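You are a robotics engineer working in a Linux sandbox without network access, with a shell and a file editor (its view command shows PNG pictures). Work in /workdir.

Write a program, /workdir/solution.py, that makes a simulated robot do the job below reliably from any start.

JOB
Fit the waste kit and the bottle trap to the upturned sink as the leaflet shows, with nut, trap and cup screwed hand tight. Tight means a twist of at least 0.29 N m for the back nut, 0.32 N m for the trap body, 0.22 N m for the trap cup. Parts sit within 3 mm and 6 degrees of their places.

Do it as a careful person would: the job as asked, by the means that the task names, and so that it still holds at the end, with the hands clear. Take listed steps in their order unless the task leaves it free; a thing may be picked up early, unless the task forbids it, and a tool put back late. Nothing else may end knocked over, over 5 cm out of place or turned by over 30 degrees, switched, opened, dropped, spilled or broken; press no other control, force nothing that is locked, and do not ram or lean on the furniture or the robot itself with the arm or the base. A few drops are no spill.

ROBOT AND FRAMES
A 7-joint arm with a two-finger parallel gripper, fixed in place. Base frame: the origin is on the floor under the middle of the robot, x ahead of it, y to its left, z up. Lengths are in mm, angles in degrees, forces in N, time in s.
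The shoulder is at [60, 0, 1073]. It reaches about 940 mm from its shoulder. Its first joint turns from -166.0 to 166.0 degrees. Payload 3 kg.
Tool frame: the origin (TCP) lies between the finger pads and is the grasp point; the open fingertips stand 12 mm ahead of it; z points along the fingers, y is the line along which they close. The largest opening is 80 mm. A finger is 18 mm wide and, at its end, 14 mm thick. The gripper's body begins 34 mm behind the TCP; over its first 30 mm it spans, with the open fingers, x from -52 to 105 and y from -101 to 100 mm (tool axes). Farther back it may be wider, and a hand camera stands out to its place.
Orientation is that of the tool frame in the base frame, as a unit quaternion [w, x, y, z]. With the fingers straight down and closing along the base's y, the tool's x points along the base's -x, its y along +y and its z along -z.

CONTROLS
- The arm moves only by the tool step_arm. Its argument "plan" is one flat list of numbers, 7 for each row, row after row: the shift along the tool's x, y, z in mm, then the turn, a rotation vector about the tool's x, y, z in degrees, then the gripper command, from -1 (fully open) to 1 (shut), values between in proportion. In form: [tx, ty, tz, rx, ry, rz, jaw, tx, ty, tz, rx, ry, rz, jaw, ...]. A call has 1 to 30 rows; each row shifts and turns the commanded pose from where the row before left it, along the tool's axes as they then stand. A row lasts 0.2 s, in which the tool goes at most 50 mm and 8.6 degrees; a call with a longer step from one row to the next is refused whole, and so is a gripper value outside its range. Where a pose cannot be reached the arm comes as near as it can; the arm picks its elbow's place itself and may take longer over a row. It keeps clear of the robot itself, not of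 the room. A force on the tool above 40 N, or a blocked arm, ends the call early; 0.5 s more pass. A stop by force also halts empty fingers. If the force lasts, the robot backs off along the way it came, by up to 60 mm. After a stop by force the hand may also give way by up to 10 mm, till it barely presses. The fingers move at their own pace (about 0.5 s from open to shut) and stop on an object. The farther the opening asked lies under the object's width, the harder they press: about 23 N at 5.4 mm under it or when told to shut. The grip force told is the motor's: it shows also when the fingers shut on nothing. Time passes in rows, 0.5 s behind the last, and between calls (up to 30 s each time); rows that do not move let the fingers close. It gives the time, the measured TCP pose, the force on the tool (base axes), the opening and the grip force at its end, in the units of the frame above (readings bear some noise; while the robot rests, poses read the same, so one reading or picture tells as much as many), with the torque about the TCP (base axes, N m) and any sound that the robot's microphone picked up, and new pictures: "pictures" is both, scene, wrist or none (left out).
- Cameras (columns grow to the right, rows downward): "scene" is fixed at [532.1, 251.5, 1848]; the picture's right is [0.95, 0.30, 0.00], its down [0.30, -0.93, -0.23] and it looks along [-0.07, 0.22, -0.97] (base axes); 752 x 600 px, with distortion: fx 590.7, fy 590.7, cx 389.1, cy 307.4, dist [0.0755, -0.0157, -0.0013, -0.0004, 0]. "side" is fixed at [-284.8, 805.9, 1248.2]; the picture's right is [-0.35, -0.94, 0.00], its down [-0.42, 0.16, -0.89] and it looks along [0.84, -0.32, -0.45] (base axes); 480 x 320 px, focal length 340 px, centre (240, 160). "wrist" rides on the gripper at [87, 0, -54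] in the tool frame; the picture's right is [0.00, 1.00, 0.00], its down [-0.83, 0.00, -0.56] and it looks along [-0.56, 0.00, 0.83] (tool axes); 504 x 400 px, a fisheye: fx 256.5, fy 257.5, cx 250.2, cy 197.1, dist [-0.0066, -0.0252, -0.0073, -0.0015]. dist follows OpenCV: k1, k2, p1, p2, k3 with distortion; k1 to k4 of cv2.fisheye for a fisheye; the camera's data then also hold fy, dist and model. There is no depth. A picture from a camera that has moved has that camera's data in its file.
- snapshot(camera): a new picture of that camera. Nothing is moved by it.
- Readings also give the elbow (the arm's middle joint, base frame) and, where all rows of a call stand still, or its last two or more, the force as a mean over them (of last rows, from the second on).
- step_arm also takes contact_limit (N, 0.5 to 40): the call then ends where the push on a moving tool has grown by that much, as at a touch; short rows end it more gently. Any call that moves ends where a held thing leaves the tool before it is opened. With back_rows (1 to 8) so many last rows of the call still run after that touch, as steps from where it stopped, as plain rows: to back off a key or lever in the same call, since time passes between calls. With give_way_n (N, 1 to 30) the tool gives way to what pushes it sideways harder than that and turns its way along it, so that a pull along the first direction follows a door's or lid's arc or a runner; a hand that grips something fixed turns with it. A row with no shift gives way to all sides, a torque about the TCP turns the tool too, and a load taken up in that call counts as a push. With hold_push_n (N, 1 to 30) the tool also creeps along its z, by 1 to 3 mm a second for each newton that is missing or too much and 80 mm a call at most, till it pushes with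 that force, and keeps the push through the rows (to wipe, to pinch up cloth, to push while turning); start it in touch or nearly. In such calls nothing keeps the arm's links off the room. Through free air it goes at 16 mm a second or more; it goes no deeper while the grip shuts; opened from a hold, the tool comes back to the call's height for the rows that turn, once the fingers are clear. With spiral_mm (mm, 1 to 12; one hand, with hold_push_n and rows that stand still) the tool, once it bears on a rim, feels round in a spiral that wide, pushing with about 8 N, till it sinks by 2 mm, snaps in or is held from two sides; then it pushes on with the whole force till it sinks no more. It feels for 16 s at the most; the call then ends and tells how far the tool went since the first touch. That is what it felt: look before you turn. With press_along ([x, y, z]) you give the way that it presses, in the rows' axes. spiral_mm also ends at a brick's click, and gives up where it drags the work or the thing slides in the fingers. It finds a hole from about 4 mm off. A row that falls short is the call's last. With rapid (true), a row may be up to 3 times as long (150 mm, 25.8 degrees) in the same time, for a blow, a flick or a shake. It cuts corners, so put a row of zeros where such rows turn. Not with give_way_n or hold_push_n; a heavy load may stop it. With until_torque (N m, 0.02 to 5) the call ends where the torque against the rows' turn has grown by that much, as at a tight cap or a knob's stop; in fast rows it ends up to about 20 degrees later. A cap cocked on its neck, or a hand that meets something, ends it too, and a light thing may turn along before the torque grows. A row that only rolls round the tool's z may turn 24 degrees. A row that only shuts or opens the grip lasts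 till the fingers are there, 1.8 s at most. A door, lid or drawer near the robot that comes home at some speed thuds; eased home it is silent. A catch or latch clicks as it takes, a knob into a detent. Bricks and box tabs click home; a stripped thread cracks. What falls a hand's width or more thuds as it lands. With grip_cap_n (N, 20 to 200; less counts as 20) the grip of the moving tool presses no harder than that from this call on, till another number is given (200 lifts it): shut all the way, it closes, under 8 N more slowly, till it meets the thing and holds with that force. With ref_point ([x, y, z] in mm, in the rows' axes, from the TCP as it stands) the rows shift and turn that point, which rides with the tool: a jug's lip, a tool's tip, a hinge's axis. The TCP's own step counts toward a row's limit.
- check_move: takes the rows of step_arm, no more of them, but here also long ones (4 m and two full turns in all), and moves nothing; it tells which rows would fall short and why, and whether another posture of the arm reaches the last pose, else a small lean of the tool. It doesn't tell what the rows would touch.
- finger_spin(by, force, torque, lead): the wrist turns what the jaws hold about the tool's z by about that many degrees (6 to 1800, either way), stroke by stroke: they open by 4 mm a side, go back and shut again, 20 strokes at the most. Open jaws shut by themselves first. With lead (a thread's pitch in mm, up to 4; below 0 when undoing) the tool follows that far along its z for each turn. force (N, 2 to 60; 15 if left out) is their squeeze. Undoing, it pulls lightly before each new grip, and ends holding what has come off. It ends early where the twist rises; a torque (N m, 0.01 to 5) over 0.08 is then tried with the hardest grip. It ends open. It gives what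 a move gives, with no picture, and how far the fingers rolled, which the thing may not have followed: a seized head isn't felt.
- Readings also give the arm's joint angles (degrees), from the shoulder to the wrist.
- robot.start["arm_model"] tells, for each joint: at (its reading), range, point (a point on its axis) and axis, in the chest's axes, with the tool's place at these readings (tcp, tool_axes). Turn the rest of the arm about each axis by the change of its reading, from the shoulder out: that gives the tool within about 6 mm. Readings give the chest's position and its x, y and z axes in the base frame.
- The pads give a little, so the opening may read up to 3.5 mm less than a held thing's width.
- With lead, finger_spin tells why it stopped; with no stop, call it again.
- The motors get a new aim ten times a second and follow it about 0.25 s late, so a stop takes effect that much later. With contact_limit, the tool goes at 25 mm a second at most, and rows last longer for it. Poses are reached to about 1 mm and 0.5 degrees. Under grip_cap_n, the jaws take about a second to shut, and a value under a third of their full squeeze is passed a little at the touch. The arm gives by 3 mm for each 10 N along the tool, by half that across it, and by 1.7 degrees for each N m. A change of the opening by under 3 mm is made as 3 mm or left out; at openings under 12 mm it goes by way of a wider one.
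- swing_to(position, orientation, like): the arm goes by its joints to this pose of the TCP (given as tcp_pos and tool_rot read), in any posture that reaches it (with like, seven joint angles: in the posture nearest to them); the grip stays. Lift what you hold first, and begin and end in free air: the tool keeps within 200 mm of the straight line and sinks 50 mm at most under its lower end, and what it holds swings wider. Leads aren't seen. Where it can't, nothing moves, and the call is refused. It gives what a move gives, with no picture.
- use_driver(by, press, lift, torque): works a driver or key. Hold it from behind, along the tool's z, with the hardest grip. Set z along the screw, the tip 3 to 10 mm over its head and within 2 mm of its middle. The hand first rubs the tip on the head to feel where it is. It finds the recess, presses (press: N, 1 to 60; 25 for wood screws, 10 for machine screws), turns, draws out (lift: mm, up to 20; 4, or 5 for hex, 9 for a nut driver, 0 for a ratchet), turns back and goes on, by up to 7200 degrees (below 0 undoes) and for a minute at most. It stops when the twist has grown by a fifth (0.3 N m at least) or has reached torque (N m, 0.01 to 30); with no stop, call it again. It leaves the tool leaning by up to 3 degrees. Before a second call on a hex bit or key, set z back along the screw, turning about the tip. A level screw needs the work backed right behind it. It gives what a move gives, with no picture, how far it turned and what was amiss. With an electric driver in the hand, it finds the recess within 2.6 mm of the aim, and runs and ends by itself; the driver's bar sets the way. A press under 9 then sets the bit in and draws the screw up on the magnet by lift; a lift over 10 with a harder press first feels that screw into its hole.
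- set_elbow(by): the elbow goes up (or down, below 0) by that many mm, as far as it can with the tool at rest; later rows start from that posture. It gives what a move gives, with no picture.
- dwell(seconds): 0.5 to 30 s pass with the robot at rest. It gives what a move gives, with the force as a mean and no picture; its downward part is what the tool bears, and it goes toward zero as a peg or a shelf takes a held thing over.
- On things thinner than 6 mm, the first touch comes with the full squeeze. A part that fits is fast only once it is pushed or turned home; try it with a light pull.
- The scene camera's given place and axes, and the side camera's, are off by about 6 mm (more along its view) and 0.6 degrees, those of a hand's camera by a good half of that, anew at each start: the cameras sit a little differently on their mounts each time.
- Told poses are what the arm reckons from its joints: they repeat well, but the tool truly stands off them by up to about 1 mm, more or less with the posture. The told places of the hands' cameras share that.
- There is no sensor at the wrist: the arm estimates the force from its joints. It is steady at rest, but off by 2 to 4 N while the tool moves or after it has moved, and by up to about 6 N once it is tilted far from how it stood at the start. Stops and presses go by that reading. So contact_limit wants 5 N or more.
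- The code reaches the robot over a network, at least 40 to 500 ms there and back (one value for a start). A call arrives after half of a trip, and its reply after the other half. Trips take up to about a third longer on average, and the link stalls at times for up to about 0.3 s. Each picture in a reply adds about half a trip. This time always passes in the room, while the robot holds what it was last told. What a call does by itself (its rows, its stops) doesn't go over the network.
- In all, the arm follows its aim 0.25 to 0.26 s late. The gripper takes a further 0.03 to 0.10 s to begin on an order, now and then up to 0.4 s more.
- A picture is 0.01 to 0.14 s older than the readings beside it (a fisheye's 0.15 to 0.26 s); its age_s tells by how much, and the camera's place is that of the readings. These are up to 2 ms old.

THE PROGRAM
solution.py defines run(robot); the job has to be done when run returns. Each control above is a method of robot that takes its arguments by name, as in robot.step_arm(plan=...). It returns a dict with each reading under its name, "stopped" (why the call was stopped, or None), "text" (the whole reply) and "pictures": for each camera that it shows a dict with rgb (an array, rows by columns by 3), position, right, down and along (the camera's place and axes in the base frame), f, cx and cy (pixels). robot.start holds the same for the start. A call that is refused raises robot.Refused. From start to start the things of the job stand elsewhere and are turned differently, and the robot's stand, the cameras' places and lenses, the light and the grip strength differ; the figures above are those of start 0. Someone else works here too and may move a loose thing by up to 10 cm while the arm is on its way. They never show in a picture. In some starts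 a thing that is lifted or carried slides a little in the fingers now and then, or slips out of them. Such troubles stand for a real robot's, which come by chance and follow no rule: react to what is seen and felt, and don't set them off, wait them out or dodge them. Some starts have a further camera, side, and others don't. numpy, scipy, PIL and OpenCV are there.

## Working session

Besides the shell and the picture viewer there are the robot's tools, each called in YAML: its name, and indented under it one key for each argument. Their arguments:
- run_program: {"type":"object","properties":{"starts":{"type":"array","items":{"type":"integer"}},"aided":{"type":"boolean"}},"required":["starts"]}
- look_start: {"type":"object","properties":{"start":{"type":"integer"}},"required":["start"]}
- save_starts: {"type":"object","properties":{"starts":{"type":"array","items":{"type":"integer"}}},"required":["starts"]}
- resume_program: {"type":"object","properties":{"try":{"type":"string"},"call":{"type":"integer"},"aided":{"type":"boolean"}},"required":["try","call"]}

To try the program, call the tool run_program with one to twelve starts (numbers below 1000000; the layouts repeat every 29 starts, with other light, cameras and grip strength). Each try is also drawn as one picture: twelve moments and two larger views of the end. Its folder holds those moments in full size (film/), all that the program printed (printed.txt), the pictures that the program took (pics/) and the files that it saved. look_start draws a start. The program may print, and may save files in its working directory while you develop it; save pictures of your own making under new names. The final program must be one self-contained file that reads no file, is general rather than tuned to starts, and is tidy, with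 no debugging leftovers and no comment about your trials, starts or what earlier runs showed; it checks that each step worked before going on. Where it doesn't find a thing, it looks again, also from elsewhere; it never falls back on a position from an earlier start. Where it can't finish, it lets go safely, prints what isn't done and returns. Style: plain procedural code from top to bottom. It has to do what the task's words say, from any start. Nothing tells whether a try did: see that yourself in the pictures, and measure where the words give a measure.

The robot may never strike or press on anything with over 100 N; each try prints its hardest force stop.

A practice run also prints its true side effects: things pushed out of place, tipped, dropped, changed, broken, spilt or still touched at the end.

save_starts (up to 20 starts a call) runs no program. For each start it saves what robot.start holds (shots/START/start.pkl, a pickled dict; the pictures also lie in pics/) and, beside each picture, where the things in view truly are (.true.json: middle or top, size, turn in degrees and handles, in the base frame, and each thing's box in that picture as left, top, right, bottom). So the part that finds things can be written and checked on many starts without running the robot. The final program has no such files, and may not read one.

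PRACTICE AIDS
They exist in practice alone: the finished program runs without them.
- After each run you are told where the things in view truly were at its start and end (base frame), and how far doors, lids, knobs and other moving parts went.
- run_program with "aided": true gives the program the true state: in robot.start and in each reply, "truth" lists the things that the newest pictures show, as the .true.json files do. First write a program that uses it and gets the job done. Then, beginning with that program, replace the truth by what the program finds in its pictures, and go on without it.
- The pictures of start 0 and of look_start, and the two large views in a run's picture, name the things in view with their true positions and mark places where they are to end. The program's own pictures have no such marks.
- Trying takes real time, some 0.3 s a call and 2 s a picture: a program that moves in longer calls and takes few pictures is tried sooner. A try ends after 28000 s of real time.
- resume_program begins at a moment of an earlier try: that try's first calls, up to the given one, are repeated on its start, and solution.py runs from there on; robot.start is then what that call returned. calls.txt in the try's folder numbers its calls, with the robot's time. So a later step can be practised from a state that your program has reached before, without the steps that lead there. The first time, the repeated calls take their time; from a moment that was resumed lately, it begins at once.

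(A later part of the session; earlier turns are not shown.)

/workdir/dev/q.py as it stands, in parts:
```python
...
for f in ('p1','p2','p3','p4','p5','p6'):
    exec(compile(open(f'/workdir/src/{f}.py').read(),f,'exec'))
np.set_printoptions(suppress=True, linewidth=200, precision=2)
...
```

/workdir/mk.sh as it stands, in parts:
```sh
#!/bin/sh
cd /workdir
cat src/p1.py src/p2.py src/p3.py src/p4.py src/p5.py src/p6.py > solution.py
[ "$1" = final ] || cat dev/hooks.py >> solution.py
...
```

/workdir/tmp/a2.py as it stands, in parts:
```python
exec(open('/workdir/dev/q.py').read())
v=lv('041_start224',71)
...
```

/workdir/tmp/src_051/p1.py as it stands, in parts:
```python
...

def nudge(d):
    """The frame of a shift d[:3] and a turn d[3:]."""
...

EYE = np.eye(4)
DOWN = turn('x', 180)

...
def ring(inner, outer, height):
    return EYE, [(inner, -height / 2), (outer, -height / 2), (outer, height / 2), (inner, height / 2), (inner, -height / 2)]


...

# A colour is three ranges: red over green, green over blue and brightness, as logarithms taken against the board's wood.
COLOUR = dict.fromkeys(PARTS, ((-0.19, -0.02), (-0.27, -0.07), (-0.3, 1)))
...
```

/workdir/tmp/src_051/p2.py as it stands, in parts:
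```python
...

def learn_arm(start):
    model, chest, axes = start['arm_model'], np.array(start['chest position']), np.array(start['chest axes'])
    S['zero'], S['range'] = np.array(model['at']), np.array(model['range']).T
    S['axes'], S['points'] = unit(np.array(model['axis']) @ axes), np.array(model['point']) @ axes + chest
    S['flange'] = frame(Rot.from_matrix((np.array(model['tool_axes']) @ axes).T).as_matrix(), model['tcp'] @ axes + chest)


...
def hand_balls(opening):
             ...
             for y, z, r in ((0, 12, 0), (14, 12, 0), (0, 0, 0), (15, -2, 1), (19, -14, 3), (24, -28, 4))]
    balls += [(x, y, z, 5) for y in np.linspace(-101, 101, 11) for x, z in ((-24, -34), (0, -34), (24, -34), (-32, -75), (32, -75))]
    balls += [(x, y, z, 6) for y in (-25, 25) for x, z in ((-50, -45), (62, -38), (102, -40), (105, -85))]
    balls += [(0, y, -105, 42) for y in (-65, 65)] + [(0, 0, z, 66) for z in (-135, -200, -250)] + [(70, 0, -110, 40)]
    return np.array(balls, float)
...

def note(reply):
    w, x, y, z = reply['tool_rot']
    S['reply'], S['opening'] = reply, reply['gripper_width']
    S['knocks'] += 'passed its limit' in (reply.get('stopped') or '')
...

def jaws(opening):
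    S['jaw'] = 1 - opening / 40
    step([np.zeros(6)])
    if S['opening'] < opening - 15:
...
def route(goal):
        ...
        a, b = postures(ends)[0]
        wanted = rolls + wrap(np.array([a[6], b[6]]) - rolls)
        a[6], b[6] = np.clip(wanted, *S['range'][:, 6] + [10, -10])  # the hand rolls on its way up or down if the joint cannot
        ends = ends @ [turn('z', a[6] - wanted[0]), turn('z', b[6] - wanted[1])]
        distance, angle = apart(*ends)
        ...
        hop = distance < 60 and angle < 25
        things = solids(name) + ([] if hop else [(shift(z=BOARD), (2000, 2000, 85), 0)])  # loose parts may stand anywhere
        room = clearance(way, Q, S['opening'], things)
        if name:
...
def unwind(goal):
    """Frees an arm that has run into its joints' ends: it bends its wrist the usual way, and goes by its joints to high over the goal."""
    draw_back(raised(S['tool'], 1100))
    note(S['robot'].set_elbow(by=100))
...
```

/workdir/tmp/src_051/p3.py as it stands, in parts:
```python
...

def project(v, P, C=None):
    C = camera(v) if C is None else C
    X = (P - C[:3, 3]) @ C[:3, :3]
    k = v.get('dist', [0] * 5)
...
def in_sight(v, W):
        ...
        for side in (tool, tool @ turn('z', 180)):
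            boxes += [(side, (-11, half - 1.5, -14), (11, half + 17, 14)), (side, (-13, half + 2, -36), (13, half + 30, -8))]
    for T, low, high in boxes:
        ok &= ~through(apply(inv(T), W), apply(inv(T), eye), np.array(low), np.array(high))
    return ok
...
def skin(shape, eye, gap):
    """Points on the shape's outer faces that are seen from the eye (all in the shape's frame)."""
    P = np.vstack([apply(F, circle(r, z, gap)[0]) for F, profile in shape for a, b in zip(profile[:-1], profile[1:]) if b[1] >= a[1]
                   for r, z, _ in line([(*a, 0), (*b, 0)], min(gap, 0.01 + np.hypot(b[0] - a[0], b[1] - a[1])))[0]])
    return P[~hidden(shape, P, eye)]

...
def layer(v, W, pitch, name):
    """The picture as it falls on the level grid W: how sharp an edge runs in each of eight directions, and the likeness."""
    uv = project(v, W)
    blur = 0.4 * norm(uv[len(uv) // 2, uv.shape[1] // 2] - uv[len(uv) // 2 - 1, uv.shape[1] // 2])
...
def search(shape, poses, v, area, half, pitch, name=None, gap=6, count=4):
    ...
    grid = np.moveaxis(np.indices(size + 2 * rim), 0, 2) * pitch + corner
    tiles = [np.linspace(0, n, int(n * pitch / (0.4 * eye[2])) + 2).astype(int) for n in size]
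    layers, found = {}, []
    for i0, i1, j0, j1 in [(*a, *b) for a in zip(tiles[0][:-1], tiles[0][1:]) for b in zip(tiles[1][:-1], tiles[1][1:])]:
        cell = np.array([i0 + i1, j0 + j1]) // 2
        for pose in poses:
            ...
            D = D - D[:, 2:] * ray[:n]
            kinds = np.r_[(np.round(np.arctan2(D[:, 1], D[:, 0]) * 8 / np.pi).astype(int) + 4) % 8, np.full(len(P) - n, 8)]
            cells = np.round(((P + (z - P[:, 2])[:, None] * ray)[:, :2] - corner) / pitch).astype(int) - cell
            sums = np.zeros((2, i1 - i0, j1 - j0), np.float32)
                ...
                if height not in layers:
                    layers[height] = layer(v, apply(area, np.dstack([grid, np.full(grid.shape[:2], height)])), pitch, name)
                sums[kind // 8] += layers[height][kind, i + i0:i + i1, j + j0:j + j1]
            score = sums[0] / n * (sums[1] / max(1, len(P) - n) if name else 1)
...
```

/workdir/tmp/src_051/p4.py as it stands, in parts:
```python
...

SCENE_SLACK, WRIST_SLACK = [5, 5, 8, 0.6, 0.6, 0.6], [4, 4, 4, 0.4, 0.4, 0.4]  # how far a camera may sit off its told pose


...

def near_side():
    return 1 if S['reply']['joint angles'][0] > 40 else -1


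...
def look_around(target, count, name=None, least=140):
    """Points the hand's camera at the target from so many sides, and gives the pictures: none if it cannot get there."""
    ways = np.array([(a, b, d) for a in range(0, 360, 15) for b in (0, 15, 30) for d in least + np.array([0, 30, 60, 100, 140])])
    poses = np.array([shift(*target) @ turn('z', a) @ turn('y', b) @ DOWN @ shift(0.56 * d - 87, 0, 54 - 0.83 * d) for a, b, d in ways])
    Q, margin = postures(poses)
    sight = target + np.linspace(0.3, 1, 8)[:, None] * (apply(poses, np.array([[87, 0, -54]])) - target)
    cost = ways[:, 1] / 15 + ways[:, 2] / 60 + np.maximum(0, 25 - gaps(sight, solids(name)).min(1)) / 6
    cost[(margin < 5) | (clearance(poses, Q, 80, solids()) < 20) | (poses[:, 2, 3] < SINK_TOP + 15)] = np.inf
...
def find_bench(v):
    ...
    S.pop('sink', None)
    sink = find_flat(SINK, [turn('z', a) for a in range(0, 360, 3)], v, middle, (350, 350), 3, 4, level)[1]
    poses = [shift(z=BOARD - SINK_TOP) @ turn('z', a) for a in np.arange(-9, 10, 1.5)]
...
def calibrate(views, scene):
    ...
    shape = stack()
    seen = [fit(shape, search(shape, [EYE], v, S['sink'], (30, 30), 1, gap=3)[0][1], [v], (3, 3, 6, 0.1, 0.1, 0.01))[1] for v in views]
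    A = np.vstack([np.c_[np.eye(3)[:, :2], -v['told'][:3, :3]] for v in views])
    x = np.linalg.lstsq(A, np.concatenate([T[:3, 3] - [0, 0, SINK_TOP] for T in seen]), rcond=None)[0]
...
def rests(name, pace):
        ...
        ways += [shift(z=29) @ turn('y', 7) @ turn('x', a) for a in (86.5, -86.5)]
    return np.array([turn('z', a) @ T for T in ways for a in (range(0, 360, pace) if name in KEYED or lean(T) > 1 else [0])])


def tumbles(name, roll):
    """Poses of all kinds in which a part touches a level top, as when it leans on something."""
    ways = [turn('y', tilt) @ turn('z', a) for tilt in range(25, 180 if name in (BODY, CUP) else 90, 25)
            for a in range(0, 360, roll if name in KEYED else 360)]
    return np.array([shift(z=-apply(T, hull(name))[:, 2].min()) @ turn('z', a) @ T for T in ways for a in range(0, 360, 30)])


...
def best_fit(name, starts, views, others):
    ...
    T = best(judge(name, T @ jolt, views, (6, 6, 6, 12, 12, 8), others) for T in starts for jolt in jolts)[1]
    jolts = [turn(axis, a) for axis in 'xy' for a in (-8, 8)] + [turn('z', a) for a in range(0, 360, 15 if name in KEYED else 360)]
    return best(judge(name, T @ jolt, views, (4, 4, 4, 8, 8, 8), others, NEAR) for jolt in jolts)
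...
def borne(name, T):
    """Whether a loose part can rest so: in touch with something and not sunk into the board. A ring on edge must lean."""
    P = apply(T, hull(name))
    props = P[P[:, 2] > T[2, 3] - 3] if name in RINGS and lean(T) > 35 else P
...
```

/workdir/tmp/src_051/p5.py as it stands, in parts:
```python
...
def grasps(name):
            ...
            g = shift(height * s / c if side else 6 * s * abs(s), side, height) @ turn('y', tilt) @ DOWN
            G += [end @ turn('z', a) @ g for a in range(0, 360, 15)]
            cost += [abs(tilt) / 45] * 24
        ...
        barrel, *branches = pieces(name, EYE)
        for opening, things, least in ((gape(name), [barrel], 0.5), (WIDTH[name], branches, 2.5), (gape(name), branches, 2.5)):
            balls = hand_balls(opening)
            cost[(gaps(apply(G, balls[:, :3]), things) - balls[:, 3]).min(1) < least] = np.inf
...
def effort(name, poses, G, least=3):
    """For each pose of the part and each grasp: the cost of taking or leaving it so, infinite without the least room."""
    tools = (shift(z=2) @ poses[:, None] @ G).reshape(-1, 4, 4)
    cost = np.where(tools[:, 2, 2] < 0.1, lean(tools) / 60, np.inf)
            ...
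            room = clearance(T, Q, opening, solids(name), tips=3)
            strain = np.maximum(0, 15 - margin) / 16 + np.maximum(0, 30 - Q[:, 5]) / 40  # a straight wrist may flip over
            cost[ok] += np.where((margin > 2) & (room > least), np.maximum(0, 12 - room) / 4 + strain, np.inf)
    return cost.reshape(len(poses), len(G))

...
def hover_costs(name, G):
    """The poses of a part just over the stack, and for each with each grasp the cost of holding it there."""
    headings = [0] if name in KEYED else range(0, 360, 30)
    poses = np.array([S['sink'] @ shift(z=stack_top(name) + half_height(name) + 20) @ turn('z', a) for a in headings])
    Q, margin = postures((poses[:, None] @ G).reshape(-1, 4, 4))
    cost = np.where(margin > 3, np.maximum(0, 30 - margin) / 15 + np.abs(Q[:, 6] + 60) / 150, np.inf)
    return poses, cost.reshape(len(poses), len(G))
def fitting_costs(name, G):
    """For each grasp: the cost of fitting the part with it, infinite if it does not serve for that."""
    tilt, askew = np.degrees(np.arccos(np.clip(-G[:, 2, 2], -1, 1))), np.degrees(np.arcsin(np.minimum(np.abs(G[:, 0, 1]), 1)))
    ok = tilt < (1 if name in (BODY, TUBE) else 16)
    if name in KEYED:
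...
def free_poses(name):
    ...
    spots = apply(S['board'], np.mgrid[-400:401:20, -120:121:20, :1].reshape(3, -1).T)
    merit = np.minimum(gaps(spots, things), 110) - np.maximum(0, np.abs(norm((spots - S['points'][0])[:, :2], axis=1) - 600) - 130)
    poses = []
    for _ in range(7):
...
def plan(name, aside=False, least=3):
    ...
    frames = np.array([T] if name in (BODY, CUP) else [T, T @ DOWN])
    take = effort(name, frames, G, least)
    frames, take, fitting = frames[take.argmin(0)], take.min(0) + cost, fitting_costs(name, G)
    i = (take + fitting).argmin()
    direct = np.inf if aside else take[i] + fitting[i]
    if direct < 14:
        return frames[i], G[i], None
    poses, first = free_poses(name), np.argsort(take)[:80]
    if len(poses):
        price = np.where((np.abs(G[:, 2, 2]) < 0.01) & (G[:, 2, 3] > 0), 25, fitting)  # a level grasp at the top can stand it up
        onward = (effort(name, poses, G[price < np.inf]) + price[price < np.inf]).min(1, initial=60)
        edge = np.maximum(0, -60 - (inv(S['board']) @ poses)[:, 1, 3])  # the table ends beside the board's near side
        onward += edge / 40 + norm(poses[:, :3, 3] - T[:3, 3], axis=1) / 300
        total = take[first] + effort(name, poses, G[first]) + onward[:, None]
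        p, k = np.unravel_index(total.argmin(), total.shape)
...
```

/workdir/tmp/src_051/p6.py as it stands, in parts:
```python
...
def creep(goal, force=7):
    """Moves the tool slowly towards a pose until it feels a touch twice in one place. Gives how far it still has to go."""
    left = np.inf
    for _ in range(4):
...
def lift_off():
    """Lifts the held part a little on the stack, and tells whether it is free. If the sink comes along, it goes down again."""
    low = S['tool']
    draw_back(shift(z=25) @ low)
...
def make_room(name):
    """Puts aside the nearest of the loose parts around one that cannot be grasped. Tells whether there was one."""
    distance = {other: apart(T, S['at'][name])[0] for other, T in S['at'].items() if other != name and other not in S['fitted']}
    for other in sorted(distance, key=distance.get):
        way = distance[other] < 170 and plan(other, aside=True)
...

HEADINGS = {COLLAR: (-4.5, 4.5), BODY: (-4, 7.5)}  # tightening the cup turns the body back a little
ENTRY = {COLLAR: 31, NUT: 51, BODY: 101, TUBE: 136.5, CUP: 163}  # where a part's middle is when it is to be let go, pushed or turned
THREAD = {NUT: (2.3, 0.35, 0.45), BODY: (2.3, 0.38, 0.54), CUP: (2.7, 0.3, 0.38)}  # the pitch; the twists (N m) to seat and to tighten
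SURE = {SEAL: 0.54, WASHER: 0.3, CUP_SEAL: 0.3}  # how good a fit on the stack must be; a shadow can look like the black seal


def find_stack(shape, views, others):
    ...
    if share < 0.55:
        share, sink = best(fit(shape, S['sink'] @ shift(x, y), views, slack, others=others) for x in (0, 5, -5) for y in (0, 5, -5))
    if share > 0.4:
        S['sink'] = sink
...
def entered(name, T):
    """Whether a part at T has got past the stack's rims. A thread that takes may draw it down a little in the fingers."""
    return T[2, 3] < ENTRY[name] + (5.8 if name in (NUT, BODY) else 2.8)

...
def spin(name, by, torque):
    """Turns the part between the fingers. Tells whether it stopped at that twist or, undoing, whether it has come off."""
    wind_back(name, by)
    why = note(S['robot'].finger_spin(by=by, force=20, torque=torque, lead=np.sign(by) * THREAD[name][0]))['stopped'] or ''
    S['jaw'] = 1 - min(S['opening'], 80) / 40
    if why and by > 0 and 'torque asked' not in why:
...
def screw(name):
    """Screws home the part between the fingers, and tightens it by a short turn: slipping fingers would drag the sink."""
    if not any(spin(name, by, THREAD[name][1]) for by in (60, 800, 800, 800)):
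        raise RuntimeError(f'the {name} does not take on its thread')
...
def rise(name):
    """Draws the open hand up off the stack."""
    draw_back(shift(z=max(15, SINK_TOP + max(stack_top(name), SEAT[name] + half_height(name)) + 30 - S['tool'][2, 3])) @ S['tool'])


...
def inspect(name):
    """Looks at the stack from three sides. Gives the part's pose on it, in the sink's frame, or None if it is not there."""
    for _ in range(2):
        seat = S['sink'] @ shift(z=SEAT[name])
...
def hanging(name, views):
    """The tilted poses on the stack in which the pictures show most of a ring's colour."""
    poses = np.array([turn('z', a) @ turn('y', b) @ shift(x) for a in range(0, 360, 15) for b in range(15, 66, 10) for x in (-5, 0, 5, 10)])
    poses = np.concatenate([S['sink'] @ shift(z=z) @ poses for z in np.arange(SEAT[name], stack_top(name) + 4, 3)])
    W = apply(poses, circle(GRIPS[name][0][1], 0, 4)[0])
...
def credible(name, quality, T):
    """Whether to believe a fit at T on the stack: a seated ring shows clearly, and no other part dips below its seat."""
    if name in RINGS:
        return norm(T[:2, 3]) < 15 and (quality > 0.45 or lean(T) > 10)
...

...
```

```bash
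cd /workdir && python - <<'E'
from sub import sub
sub('src/p1.py',[
('''    return EYE, [(inner, -height / 2), (outer, -height / 2), (outer, height / 2), (inner, height / 2), (inner, -height / 2)]
''','''    z = height / 2
    return EYE, [(inner, -z), (outer, -z), (outer, z), (inner, z), (inner, -z)]
'''),
('''# A colour is three ranges: red over green, green over blue and brightness, as logarithms taken against the board's wood.''',
 '''# A colour is three ranges: red over green, green over blue and brightness, as logarithms against the board's wood.'''),
('''def nudge(d):''','''def circuit(pace):
    """Turns about z all round the circle, so many degrees apart."""
    return [turn('z', a) for a in range(0, 360, pace)]


def nudge(d):'''),
('''EYE = np.eye(4)
''','''def lack(value, least):
    """By how much the value falls short of the least."""
    return np.maximum(0, least - value)


EYE = np.eye(4)
'''),
])
sub('src/p2.py',[
('''def learn_arm(start):
''','''def learn_arm(start):
    """Takes the arm's model over into the base frame."""
'''),
('''    S['flange'] = frame(Rot.from_matrix((np.array(model['tool_axes']) @ axes).T).as_matrix(), model['tcp'] @ axes + chest)
''','''    tool_axes = Rot.from_matrix((np.array(model['tool_axes']) @ axes).T).as_matrix()
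    S['flange'] = frame(tool_axes, model['tcp'] @ axes + chest)
'''),
('''    balls += [(x, y, z, 5) for y in np.linspace(-101, 101, 11) for x, z in ((-24, -34), (0, -34), (24, -34), (-32, -75), (32, -75))]
''','''    balls += [(x, y, z, 5) for y in np.linspace(-101, 101, 11)
              for x, z in ((-24, -34), (0, -34), (24, -34), (-32, -75), (32, -75))]
'''),
('''def note(reply):
''','''def note(reply):
    """Keeps the robot's latest readings, and counts the stops by force."""
'''),
('''def jaws(opening):
''','''def jaws(opening):
    """Drives the fingers to that opening."""
'''),
('''        wanted = rolls + wrap(np.array([a[6], b[6]]) - rolls)
        a[6], b[6] = np.clip(wanted, *S['range'][:, 6] + [10, -10])  # the hand rolls on its way up or down if the joint cannot
''','''        wanted = rolls + wrap(np.array([a[6], b[6]]) - rolls)
        a[6], b[6] = np.clip(wanted, *S['range'][:, 6] + [10, -10])  # at the last joint's end, the hand has to roll
'''),
('''        things = solids(name) + ([] if hop else [(shift(z=BOARD), (2000, 2000, 85), 0)])  # loose parts may stand anywhere
''','''        things = solids(name) + ([] if hop else [(shift(z=BOARD), (2000, 2000, 85), 0)])  # parts may stand anywhere
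'''),
('''    """Frees an arm that has run into its joints' ends: it bends its wrist the usual way, and goes by its joints to high over the goal."""
''','''    """Frees an arm at its joints' ends: it bends its wrist the usual way and goes by its joints to over the goal."""
'''),
])
sub('src/p3.py',[
('''            boxes += [(side, (-11, half - 1.5, -14), (11, half + 17, 14)), (side, (-13, half + 2, -36), (13, half + 30, -8))]
''','''            boxes += [(side, (-11, half - 1.5, -14), (11, half + 17, 14)),
                      (side, (-13, half + 2, -36), (13, half + 30, -8))]
'''),
('''def project(v, P, C=None):
''','''def project(v, P, C=None):
    """The pixels on which the points P fall, with the camera at C or where it is known to be."""
'''),
('''    P = np.vstack([apply(F, circle(r, z, gap)[0]) for F, profile in shape for a, b in zip(profile[:-1], profile[1:]) if b[1] >= a[1]
                   for r, z, _ in line([(*a, 0), (*b, 0)], min(gap, 0.01 + np.hypot(b[0] - a[0], b[1] - a[1])))[0]])
''','''    faces = [(F, a, b) for F, profile in shape for a, b in zip(profile[:-1], profile[1:]) if b[1] >= a[1]]
    P = np.vstack([apply(F, circle(r, z, gap)[0]) for F, a, b in faces
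                   for r, z, _ in line([(*a, 0), (*b, 0)], min(gap, 0.01 + norm(np.subtract(b, a))))[0]])
'''),
('''    """The picture as it falls on the level grid W: how sharp an edge runs in each of eight directions, and the likeness."""
''','''    """The picture as it falls on the level grid W: how sharply edges run in eight directions, and the likeness."""
'''),
('''    tiles = [np.linspace(0, n, int(n * pitch / (0.4 * eye[2])) + 2).astype(int) for n in size]
    layers, found = {}, []
    for i0, i1, j0, j1 in [(*a, *b) for a in zip(tiles[0][:-1], tiles[0][1:]) for b in zip(tiles[1][:-1], tiles[1][1:])]:
''','''    xs, ys = (np.linspace(0, n, int(n * pitch / (0.4 * eye[2])) + 2).astype(int) for n in size)
    tiles = [(*a, *b) for a in zip(xs[:-1], xs[1:]) for b in zip(ys[:-1], ys[1:])]  # each is seen from about one side
    layers, found = {}, []
    for i0, i1, j0, j1 in tiles:
'''),
('''            kinds = np.r_[(np.round(np.arctan2(D[:, 1], D[:, 0]) * 8 / np.pi).astype(int) + 4) % 8, np.full(len(P) - n, 8)]
''','''            directions = np.round(np.arctan2(D[:, 1], D[:, 0]) * 8 / np.pi).astype(int)
            kinds = np.r_[(directions + 4) % 8, np.full(len(P) - n, 8)]
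'''),
('''                    layers[height] = layer(v, apply(area, np.dstack([grid, np.full(grid.shape[:2], height)])), pitch, name)
''','''                    level = apply(area, np.dstack([grid, np.full(grid.shape[:2], height)]))
                    layers[height] = layer(v, level, pitch, name)
'''),
])
sub('src/p4.py',[
('''SCENE_SLACK, WRIST_SLACK = [5, 5, 8, 0.6, 0.6, 0.6], [4, 4, 4, 0.4, 0.4, 0.4]  # how far a camera may sit off its told pose
''','''SCENE_SLACK = [5, 5, 8, 0.6, 0.6, 0.6]  # how far the cameras may sit off their told poses
WRIST_SLACK = [4, 4, 4, 0.4, 0.4, 0.4]
'''),
('''def near_side():
''','''def near_side():
    """The side of the table that the arm is turned to: left (1) or right (-1)."""
'''),
('''    """Points the hand's camera at the target from so many sides, and gives the pictures: none if it cannot get there."""
    ways = np.array([(a, b, d) for a in range(0, 360, 15) for b in (0, 15, 30) for d in least + np.array([0, 30, 60, 100, 140])])
    poses = np.array([shift(*target) @ turn('z', a) @ turn('y', b) @ DOWN @ shift(0.56 * d - 87, 0, 54 - 0.83 * d) for a, b, d in ways])
''','''    """Points the hand's camera at the target from so many sides. Gives the pictures: none if it cannot get there."""
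    ways = np.array([(side, slant, least + more) for side in range(0, 360, 15) for slant in (0, 15, 30)
                     for more in (0, 30, 60, 100, 140)])
    poses = np.array([shift(*target) @ turn('z', side) @ turn('y', slant) @ DOWN
                      @ shift(0.56 * distance - 87, 0, 54 - 0.83 * distance) for side, slant, distance in ways])
'''),
("np.maximum(0, 25 - gaps(sight, solids(name)).min(1)) / 6","lack(gaps(sight, solids(name)).min(1), 25) / 6"),
("[turn('z', a) for a in range(0, 360, 3)], v, middle","circuit(3), v, middle"),
('''    seen = [fit(shape, search(shape, [EYE], v, S['sink'], (30, 30), 1, gap=3)[0][1], [v], (3, 3, 6, 0.1, 0.1, 0.01))[1] for v in views]
''','''    rough = [search(shape, [EYE], v, S['sink'], (30, 30), 1, gap=3)[0][1] for v in views]
    seen = [fit(shape, T, [v], (3, 3, 6, 0.1, 0.1, 0.01))[1] for T, v in zip(rough, views)]
'''),
('''    return np.array([turn('z', a) @ T for T in ways for a in (range(0, 360, pace) if name in KEYED or lean(T) > 1 else [0])])
''','''    return np.array([Z @ T for T in ways for Z in circuit(pace if name in KEYED or lean(T) > 1 else 360)])
'''),
('''    ways = [turn('y', tilt) @ turn('z', a) for tilt in range(25, 180 if name in (BODY, CUP) else 90, 25)
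            for a in range(0, 360, roll if name in KEYED else 360)]
    return np.array([shift(z=-apply(T, hull(name))[:, 2].min()) @ turn('z', a) @ T for T in ways for a in range(0, 360, 30)])
''','''    ways = [turn('y', tilt) @ Z for tilt in range(25, 180 if name in (BODY, CUP) else 90, 25)
            for Z in circuit(roll if name in KEYED else 360)]
    return np.array([shift(z=-apply(T, hull(name))[:, 2].min()) @ Z @ T for T in ways for Z in circuit(30)])
'''),
('''for a in (-8, 8)] + [turn('z', a) for a in range(0, 360, 15 if name in KEYED else 360)]''','''for a in (-8, 8)] + circuit(15 if name in KEYED else 360)'''),
('''    """Whether a loose part can rest so: in touch with something and not sunk into the board. A ring on edge must lean."""
''','''    """Whether a loose part can rest so: in touch with something, not sunk into the board. A ring on edge must lean."""
'''),
])
sub('src/p5.py',[
("G += [end @ turn('z', a) @ g for a in range(0, 360, 15)]","G += [end @ Z @ g for Z in circuit(15)]"),
('''        for opening, things, least in ((gape(name), [barrel], 0.5), (WIDTH[name], branches, 2.5), (gape(name), branches, 2.5)):
''','''        checks = (gape(name), [barrel], 0.5), (WIDTH[name], branches, 2.5), (gape(name), branches, 2.5)
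        for opening, things, least in checks:
'''),
('''    """For each pose of the part and each grasp: the cost of taking or leaving it so, infinite without the least room."""
''','''    """For each pose of the part and each grasp: the cost of taking or leaving it so, infinite without enough room."""
'''),
('''            strain = np.maximum(0, 15 - margin) / 16 + np.maximum(0, 30 - Q[:, 5]) / 40  # a straight wrist may flip over
            cost[ok] += np.where((margin > 2) & (room > least), np.maximum(0, 12 - room) / 4 + strain, np.inf)
''','''            strain = lack(margin, 15) / 16 + lack(Q[:, 5], 30) / 40  # a straight wrist may flip over
            cost[ok] += np.where((margin > 2) & (room > least), lack(room, 12) / 4 + strain, np.inf)
'''),
('''    headings = [0] if name in KEYED else range(0, 360, 30)
    poses = np.array([S['sink'] @ shift(z=stack_top(name) + half_height(name) + 20) @ turn('z', a) for a in headings])
''','''    poses = S['sink'] @ shift(z=stack_top(name) + half_height(name) + 20) @ circuit(360 if name in KEYED else 30)
'''),
("np.maximum(0, 30 - margin) / 15","lack(margin, 30) / 15"),
('''    tilt, askew = np.degrees(np.arccos(np.clip(-G[:, 2, 2], -1, 1))), np.degrees(np.arcsin(np.minimum(np.abs(G[:, 0, 1]), 1)))
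''','''    tilt = np.degrees(np.arccos(np.clip(-G[:, 2, 2], -1, 1)))
    askew = np.degrees(np.arcsin(np.minimum(np.abs(G[:, 0, 1]), 1)))  # how far the fingers close along the branch
'''),
('''    merit = np.minimum(gaps(spots, things), 110) - np.maximum(0, np.abs(norm((spots - S['points'][0])[:, :2], axis=1) - 600) - 130)
''','''    reach = norm((spots - S['points'][0])[:, :2], axis=1)
    merit = np.minimum(gaps(spots, things), 110) - np.abs(reach - np.clip(reach, 470, 730))
'''),
('''        price = np.where((np.abs(G[:, 2, 2]) < 0.01) & (G[:, 2, 3] > 0), 25, fitting)  # a level grasp at the top can stand it up
''','''        level = (np.abs(G[:, 2, 2]) < 0.01) & (G[:, 2, 3] > 0)  # such a grasp at the top can stand the part up later
        price = np.where(level, 25, fitting)
'''),
("edge = np.maximum(0, -60 - (inv(S['board']) @ poses)[:, 1, 3])","edge = lack((inv(S['board']) @ poses)[:, 1, 3], -60)"),
('''    take = effort(name, frames, G, least)
    frames, take, fitting = frames[take.argmin(0)], take.min(0) + cost, fitting_costs(name, G)
    i = (take + fitting).argmin()
    direct = np.inf if aside else take[i] + fitting[i]
''','''    taking = effort(name, frames, G, least)
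    frames, taking, fitting = frames[taking.argmin(0)], taking.min(0) + cost, fitting_costs(name, G)
    i = (taking + fitting).argmin()
    direct = np.inf if aside else taking[i] + fitting[i]
'''),
("np.argsort(take)[:80]","np.argsort(taking)[:80]"),("total = take[first]","total = taking[first]"),
])
sub('src/p6.py',[
('''    """Moves the tool slowly towards a pose until it feels a touch twice in one place. Gives how far it still has to go."""
''','''    """Moves the tool slowly towards a pose until it feels a touch twice in one place. Gives how far is left to go."""
'''),
('''    """Lifts the held part a little on the stack, and tells whether it is free. If the sink comes along, it goes down again."""
''','''    """Lifts the held part a little on the stack and tells whether it is free. A sink that comes along is put back."""
'''),
('''    distance = {other: apart(T, S['at'][name])[0] for other, T in S['at'].items() if other != name and other not in S['fitted']}
''','''    distance = {other: apart(T, S['at'][name])[0] for other, T in S['at'].items() if other not in (name, *S['fitted'])}
'''),
('''HEADINGS = {COLLAR: (-4.5, 4.5), BODY: (-4, 7.5)}  # tightening the cup turns the body back a little
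ENTRY = {COLLAR: 31, NUT: 51, BODY: 101, TUBE: 136.5, CUP: 163}  # where a part's middle is when it is to be let go, pushed or turned
THREAD = {NUT: (2.3, 0.35, 0.45), BODY: (2.3, 0.38, 0.54), CUP: (2.7, 0.3, 0.38)}  # the pitch; the twists (N m) to seat and to tighten
SURE = {SEAL: 0.54, WASHER: 0.3, CUP_SEAL: 0.3}  # how good a fit on the stack must be; a shadow can look like the black seal
''','''# How a fitted part's branch may point. Tightening the cup turns the body a little further.
HEADINGS = {COLLAR: (-4.5, 4.5), BODY: (-4, 7.5)}
# How high over the sink's top a part's middle is when it is to be let go, pushed or turned.
ENTRY = {COLLAR: 31, NUT: 51, BODY: 101, TUBE: 136.5, CUP: 163}
# A thread's pitch, the twist (N m) that counts as tight, and the twist with which it is drawn up after that.
THREAD = {NUT: (2.3, 0.35, 0.45), BODY: (2.3, 0.38, 0.54), CUP: (2.7, 0.3, 0.38)}
# How good a ring's fit on the stack must be. A shadow can look like the black seal.
SURE = {SEAL: 0.54, WASHER: 0.3, CUP_SEAL: 0.3}
'''),
('''        share, sink = best(fit(shape, S['sink'] @ shift(x, y), views, slack, others=others) for x in (0, 5, -5) for y in (0, 5, -5))
''','''        starts = [S['sink'] @ shift(x, y) for x in (0, 5, -5) for y in (0, 5, -5)]
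        share, sink = best(fit(shape, T, views, slack, others=others) for T in starts)
'''),
('''    """Whether a part at T has got past the stack's rims. A thread that takes may draw it down a little in the fingers."""
''','''    """Whether a part at T has got past the stack's rims. A thread that takes may draw it down in the fingers."""
'''),
('''    """Turns the part between the fingers. Tells whether it stopped at that twist or, undoing, whether it has come off."""
    wind_back(name, by)
    why = note(S['robot'].finger_spin(by=by, force=20, torque=torque, lead=np.sign(by) * THREAD[name][0]))['stopped'] or ''
''','''    """Turns the part between the fingers. Tells whether it stopped at that twist or, undoing, whether it came off."""
    wind_back(name, by)
    note(S['robot'].finger_spin(by=by, force=20, torque=torque, lead=np.sign(by) * THREAD[name][0]))
    why = S['reply']['stopped'] or ''
'''),
('''    """Screws home the part between the fingers, and tightens it by a short turn: slipping fingers would drag the sink."""
''','''    """Screws home the part between the fingers. The last turn is short, as slipping fingers would drag the sink."""
'''),
('''    draw_back(shift(z=max(15, SINK_TOP + max(stack_top(name), SEAT[name] + half_height(name)) + 30 - S['tool'][2, 3])) @ S['tool'])
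''','''    top = SINK_TOP + max(stack_top(name), SEAT[name] + half_height(name))
    draw_back(shift(z=max(15, top + 30 - S['tool'][2, 3])) @ S['tool'])
'''),
('''    """Looks at the stack from three sides. Gives the part's pose on it, in the sink's frame, or None if it is not there."""
''','''    """Looks at the stack from three sides. Gives the part's pose in the sink's frame, or None if it is not there."""
'''),
('''    poses = np.array([turn('z', a) @ turn('y', b) @ shift(x) for a in range(0, 360, 15) for b in range(15, 66, 10) for x in (-5, 0, 5, 10)])
''','''    poses = [Z @ turn('y', tilt) @ shift(x) for Z in circuit(15) for tilt in range(15, 66, 10) for x in (-5, 0, 5, 10)]
'''),
('''    """Whether to believe a fit at T on the stack: a seated ring shows clearly, and no other part dips below its seat."""
''','''    """Whether to believe a fit at T on the stack: a seated ring shows clearly, and no other part dips too low."""
'''),
('''    """Comes down on the stack's axis with the fingers so far apart, to that height or a touch. Gives what is left to go."""
''','''    """Comes down the stack's axis with the fingers so far apart, to that height or a touch. Gives how far is left."""
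'''),
('''    over = shift(z=max(SINK_TOP + stack_top(name), apply(S['at'][name], hull(name))[:, 2].max()) + 20 - goal[2, 3]) @ goal
''','''    top = max(SINK_TOP + stack_top(name), apply(S['at'][name], hull(name))[:, 2].max())
    over = shift(z=top + 20 - goal[2, 3]) @ goal
'''),
('''    follow([up @ S['tool'], up @ shift(*S['sink'][:2, 3], ring_pose[2, 3]) @ levelling @ inv(ring_pose) @ S['tool']], mm=8)
''','''    centred = shift(*S['sink'][:2, 3], ring_pose[2, 3]) @ levelling @ inv(ring_pose) @ S['tool']
    follow([up @ S['tool'], up @ centred], mm=8)
'''),
('''def run(robot):
    S.update(robot=robot, jaw=-1, held=None, at={}, fitted={}, offered=set(), stops=dict.fromkeys(PARTS, 0), fixtures=[], knocks=0)
''','''def give_up():
    """Sets down whatever is in the fingers where the hand is, and draws the hand up."""
    if S['held']:
        follow([shift(z=BOARD - S['tool'][2, 3]) @ S['tool']], mm=4, contact_limit=8)
        S['jaw'] = 1 - (WIDTH[S['held']] + 11) / 40
        step([np.zeros(6)])
    draw_back(shift(z=80) @ S['tool'])


def run(robot):
    S.update(robot=robot, jaw=-1, knocks=0, fixtures=[],
             held=None,  # the part in the fingers; 'grip' is its pose in the tool frame
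             at={},  # the known poses of the parts
             fitted={},  # the poses of the fitted parts, in the sink's frame
             offered=set(),  # the parts that may be on the stack
             stops=dict.fromkeys(PARTS, 0))  # how often a part has stood its twist
'''),
('''        print(f'Stopped: {why}. Not fitted:', ', '.join(name for name in PARTS if name not in S['fitted']) or 'nothing')
        if S['held']:
            follow([shift(z=BOARD - S['tool'][2, 3]) @ S['tool']], mm=4, contact_limit=8)
            let_go()
        draw_back(shift(z=80) @ S['tool'])
''','''        missing = [name for name in PARTS if name not in S['fitted']]
        print(f'Stopped: {why}. Not fitted:', ', '.join(missing) or 'nothing')
        give_up()
'''),
])
E
awk 'length>120{print FILENAME":"FNR":"length": "$0}' src/p*.py; ./mk.sh final
cat > tmp/reg.py <<'E'
import sys,os,pickle
src=sys.argv[1]
q=open('/workdir/dev/q.py').read().replace('/workdir/src/',src+'/')
exec(q)
out=[]
for run,n,name in (('050_start230',44,NUT),('050_start230',57,BODY),('049_start225',24,TUBE),('049_start225',24,SEAL),('049_start225',24,COLLAR)):
    v=lv(run,n); r=plan(name); out.append([np.round(x,3) for x in r if x is not None]); 
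    out.append([np.round(free_poses(name).sum(0),2),np.round(rests(name,15).sum(0),3),np.round(tumbles(name,30).sum(0),3)])
vs=[lv('050_start230',56),lv('050_start230',57)]; S['wood','wrist']=S['wood','wrist']
r=measure(BODY,S['at'][BODY],vs); out.append([np.round(r[0],3),np.round(r[1],2)])
vs=[lv('050_start228',n) for n in range(2,6)]
sc=lv('050_start228',1,False); out.append([find_bench(sc),S['sink'].round(2),S['leaflet'].round(2)]); out.append([calibrate(vs,sc),S['sink'].round(2)])
out.append([hanging(SEAL,vs).round(2)])
pickle.dump(out,open(sys.argv[2],'wb'))
E
export OMP_NUM_THREADS=1; python tmp/reg.py /workdir/src tmp/r1.pkl & python tmp/reg.py /workdir/tmp/src_051 tmp/r0.pkl; wait; python - <<'E'
import pickle,numpy as np
a,b=(pickle.load(open(f'/workdir/tmp/r{i}.pkl','rb')) for i in (0,1))
print([all(np.allclose(x,y,atol=0.02) for x,y in zip(p,q)) for p,q in zip(a,b)])
E
```

```text
1498 solution.pyTraceback (most recent call last):
  File "/workdir/tmp/reg.py", line 7, in <module>
    v=lv(run,n); r=plan(name); out.append([np.round(x,3) for x in r if x is not None]);
                   ~~~~^^^^^^
  File "p5", line 101, in plan
KeyError: 'dip tube'
Traceback (most recent call last):
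  File "/workdir/tmp/reg.py", line 7, in <module>
    v=lv(run,n); r=plan(name); out.append([np.round(x,3) for x in r if x is not None]);
                   ~~~~^^^^^^
  File "p5", line 103, in plan
KeyError: 'dip tube'
Traceback (most recent call last):
  File "<stdin>", line 2, in <module>
  File "<stdin>", line 2, in <genexpr>
FileNotFoundError: [Errno 2] No such file or directory: '/workdir/tmp/r0.pkl'
```

```bash
cd /workdir && sed -i "s/'049_start225',24/'049_start225',30/g" tmp/reg.py; grep -c . runs/049_start225/log.txt; grep "plan rubber" runs/049_start225/log.txt; export OMP_NUM_THREADS=1; sed -i "s/('049_start225',30,SEAL),//" tmp/reg.py; python tmp/reg.py /workdir/src tmp/r1.pkl & python tmp/reg.py /workdir/tmp/src_051 tmp/r0.pkl; wait; python - <<'E'
import pickle,numpy as np
a,b=(pickle.load(open(f'/workdir/tmp/r{i}.pkl','rb')) for i in (0,1))
print([all(np.allclose(x,y,atol=0.02) for x,y in zip(p,q)) for p,q in zip(a,b)])
E
```

```text
139
   281 c74    plan rubber seal tilt8 lean8 m48 room2.8 z8 v32
[True, True, True, True, True, True, True, True, True, True, True, True]
```

```bash
cd /workdir && ./mk.sh
```

```text
1594 solution.py
```

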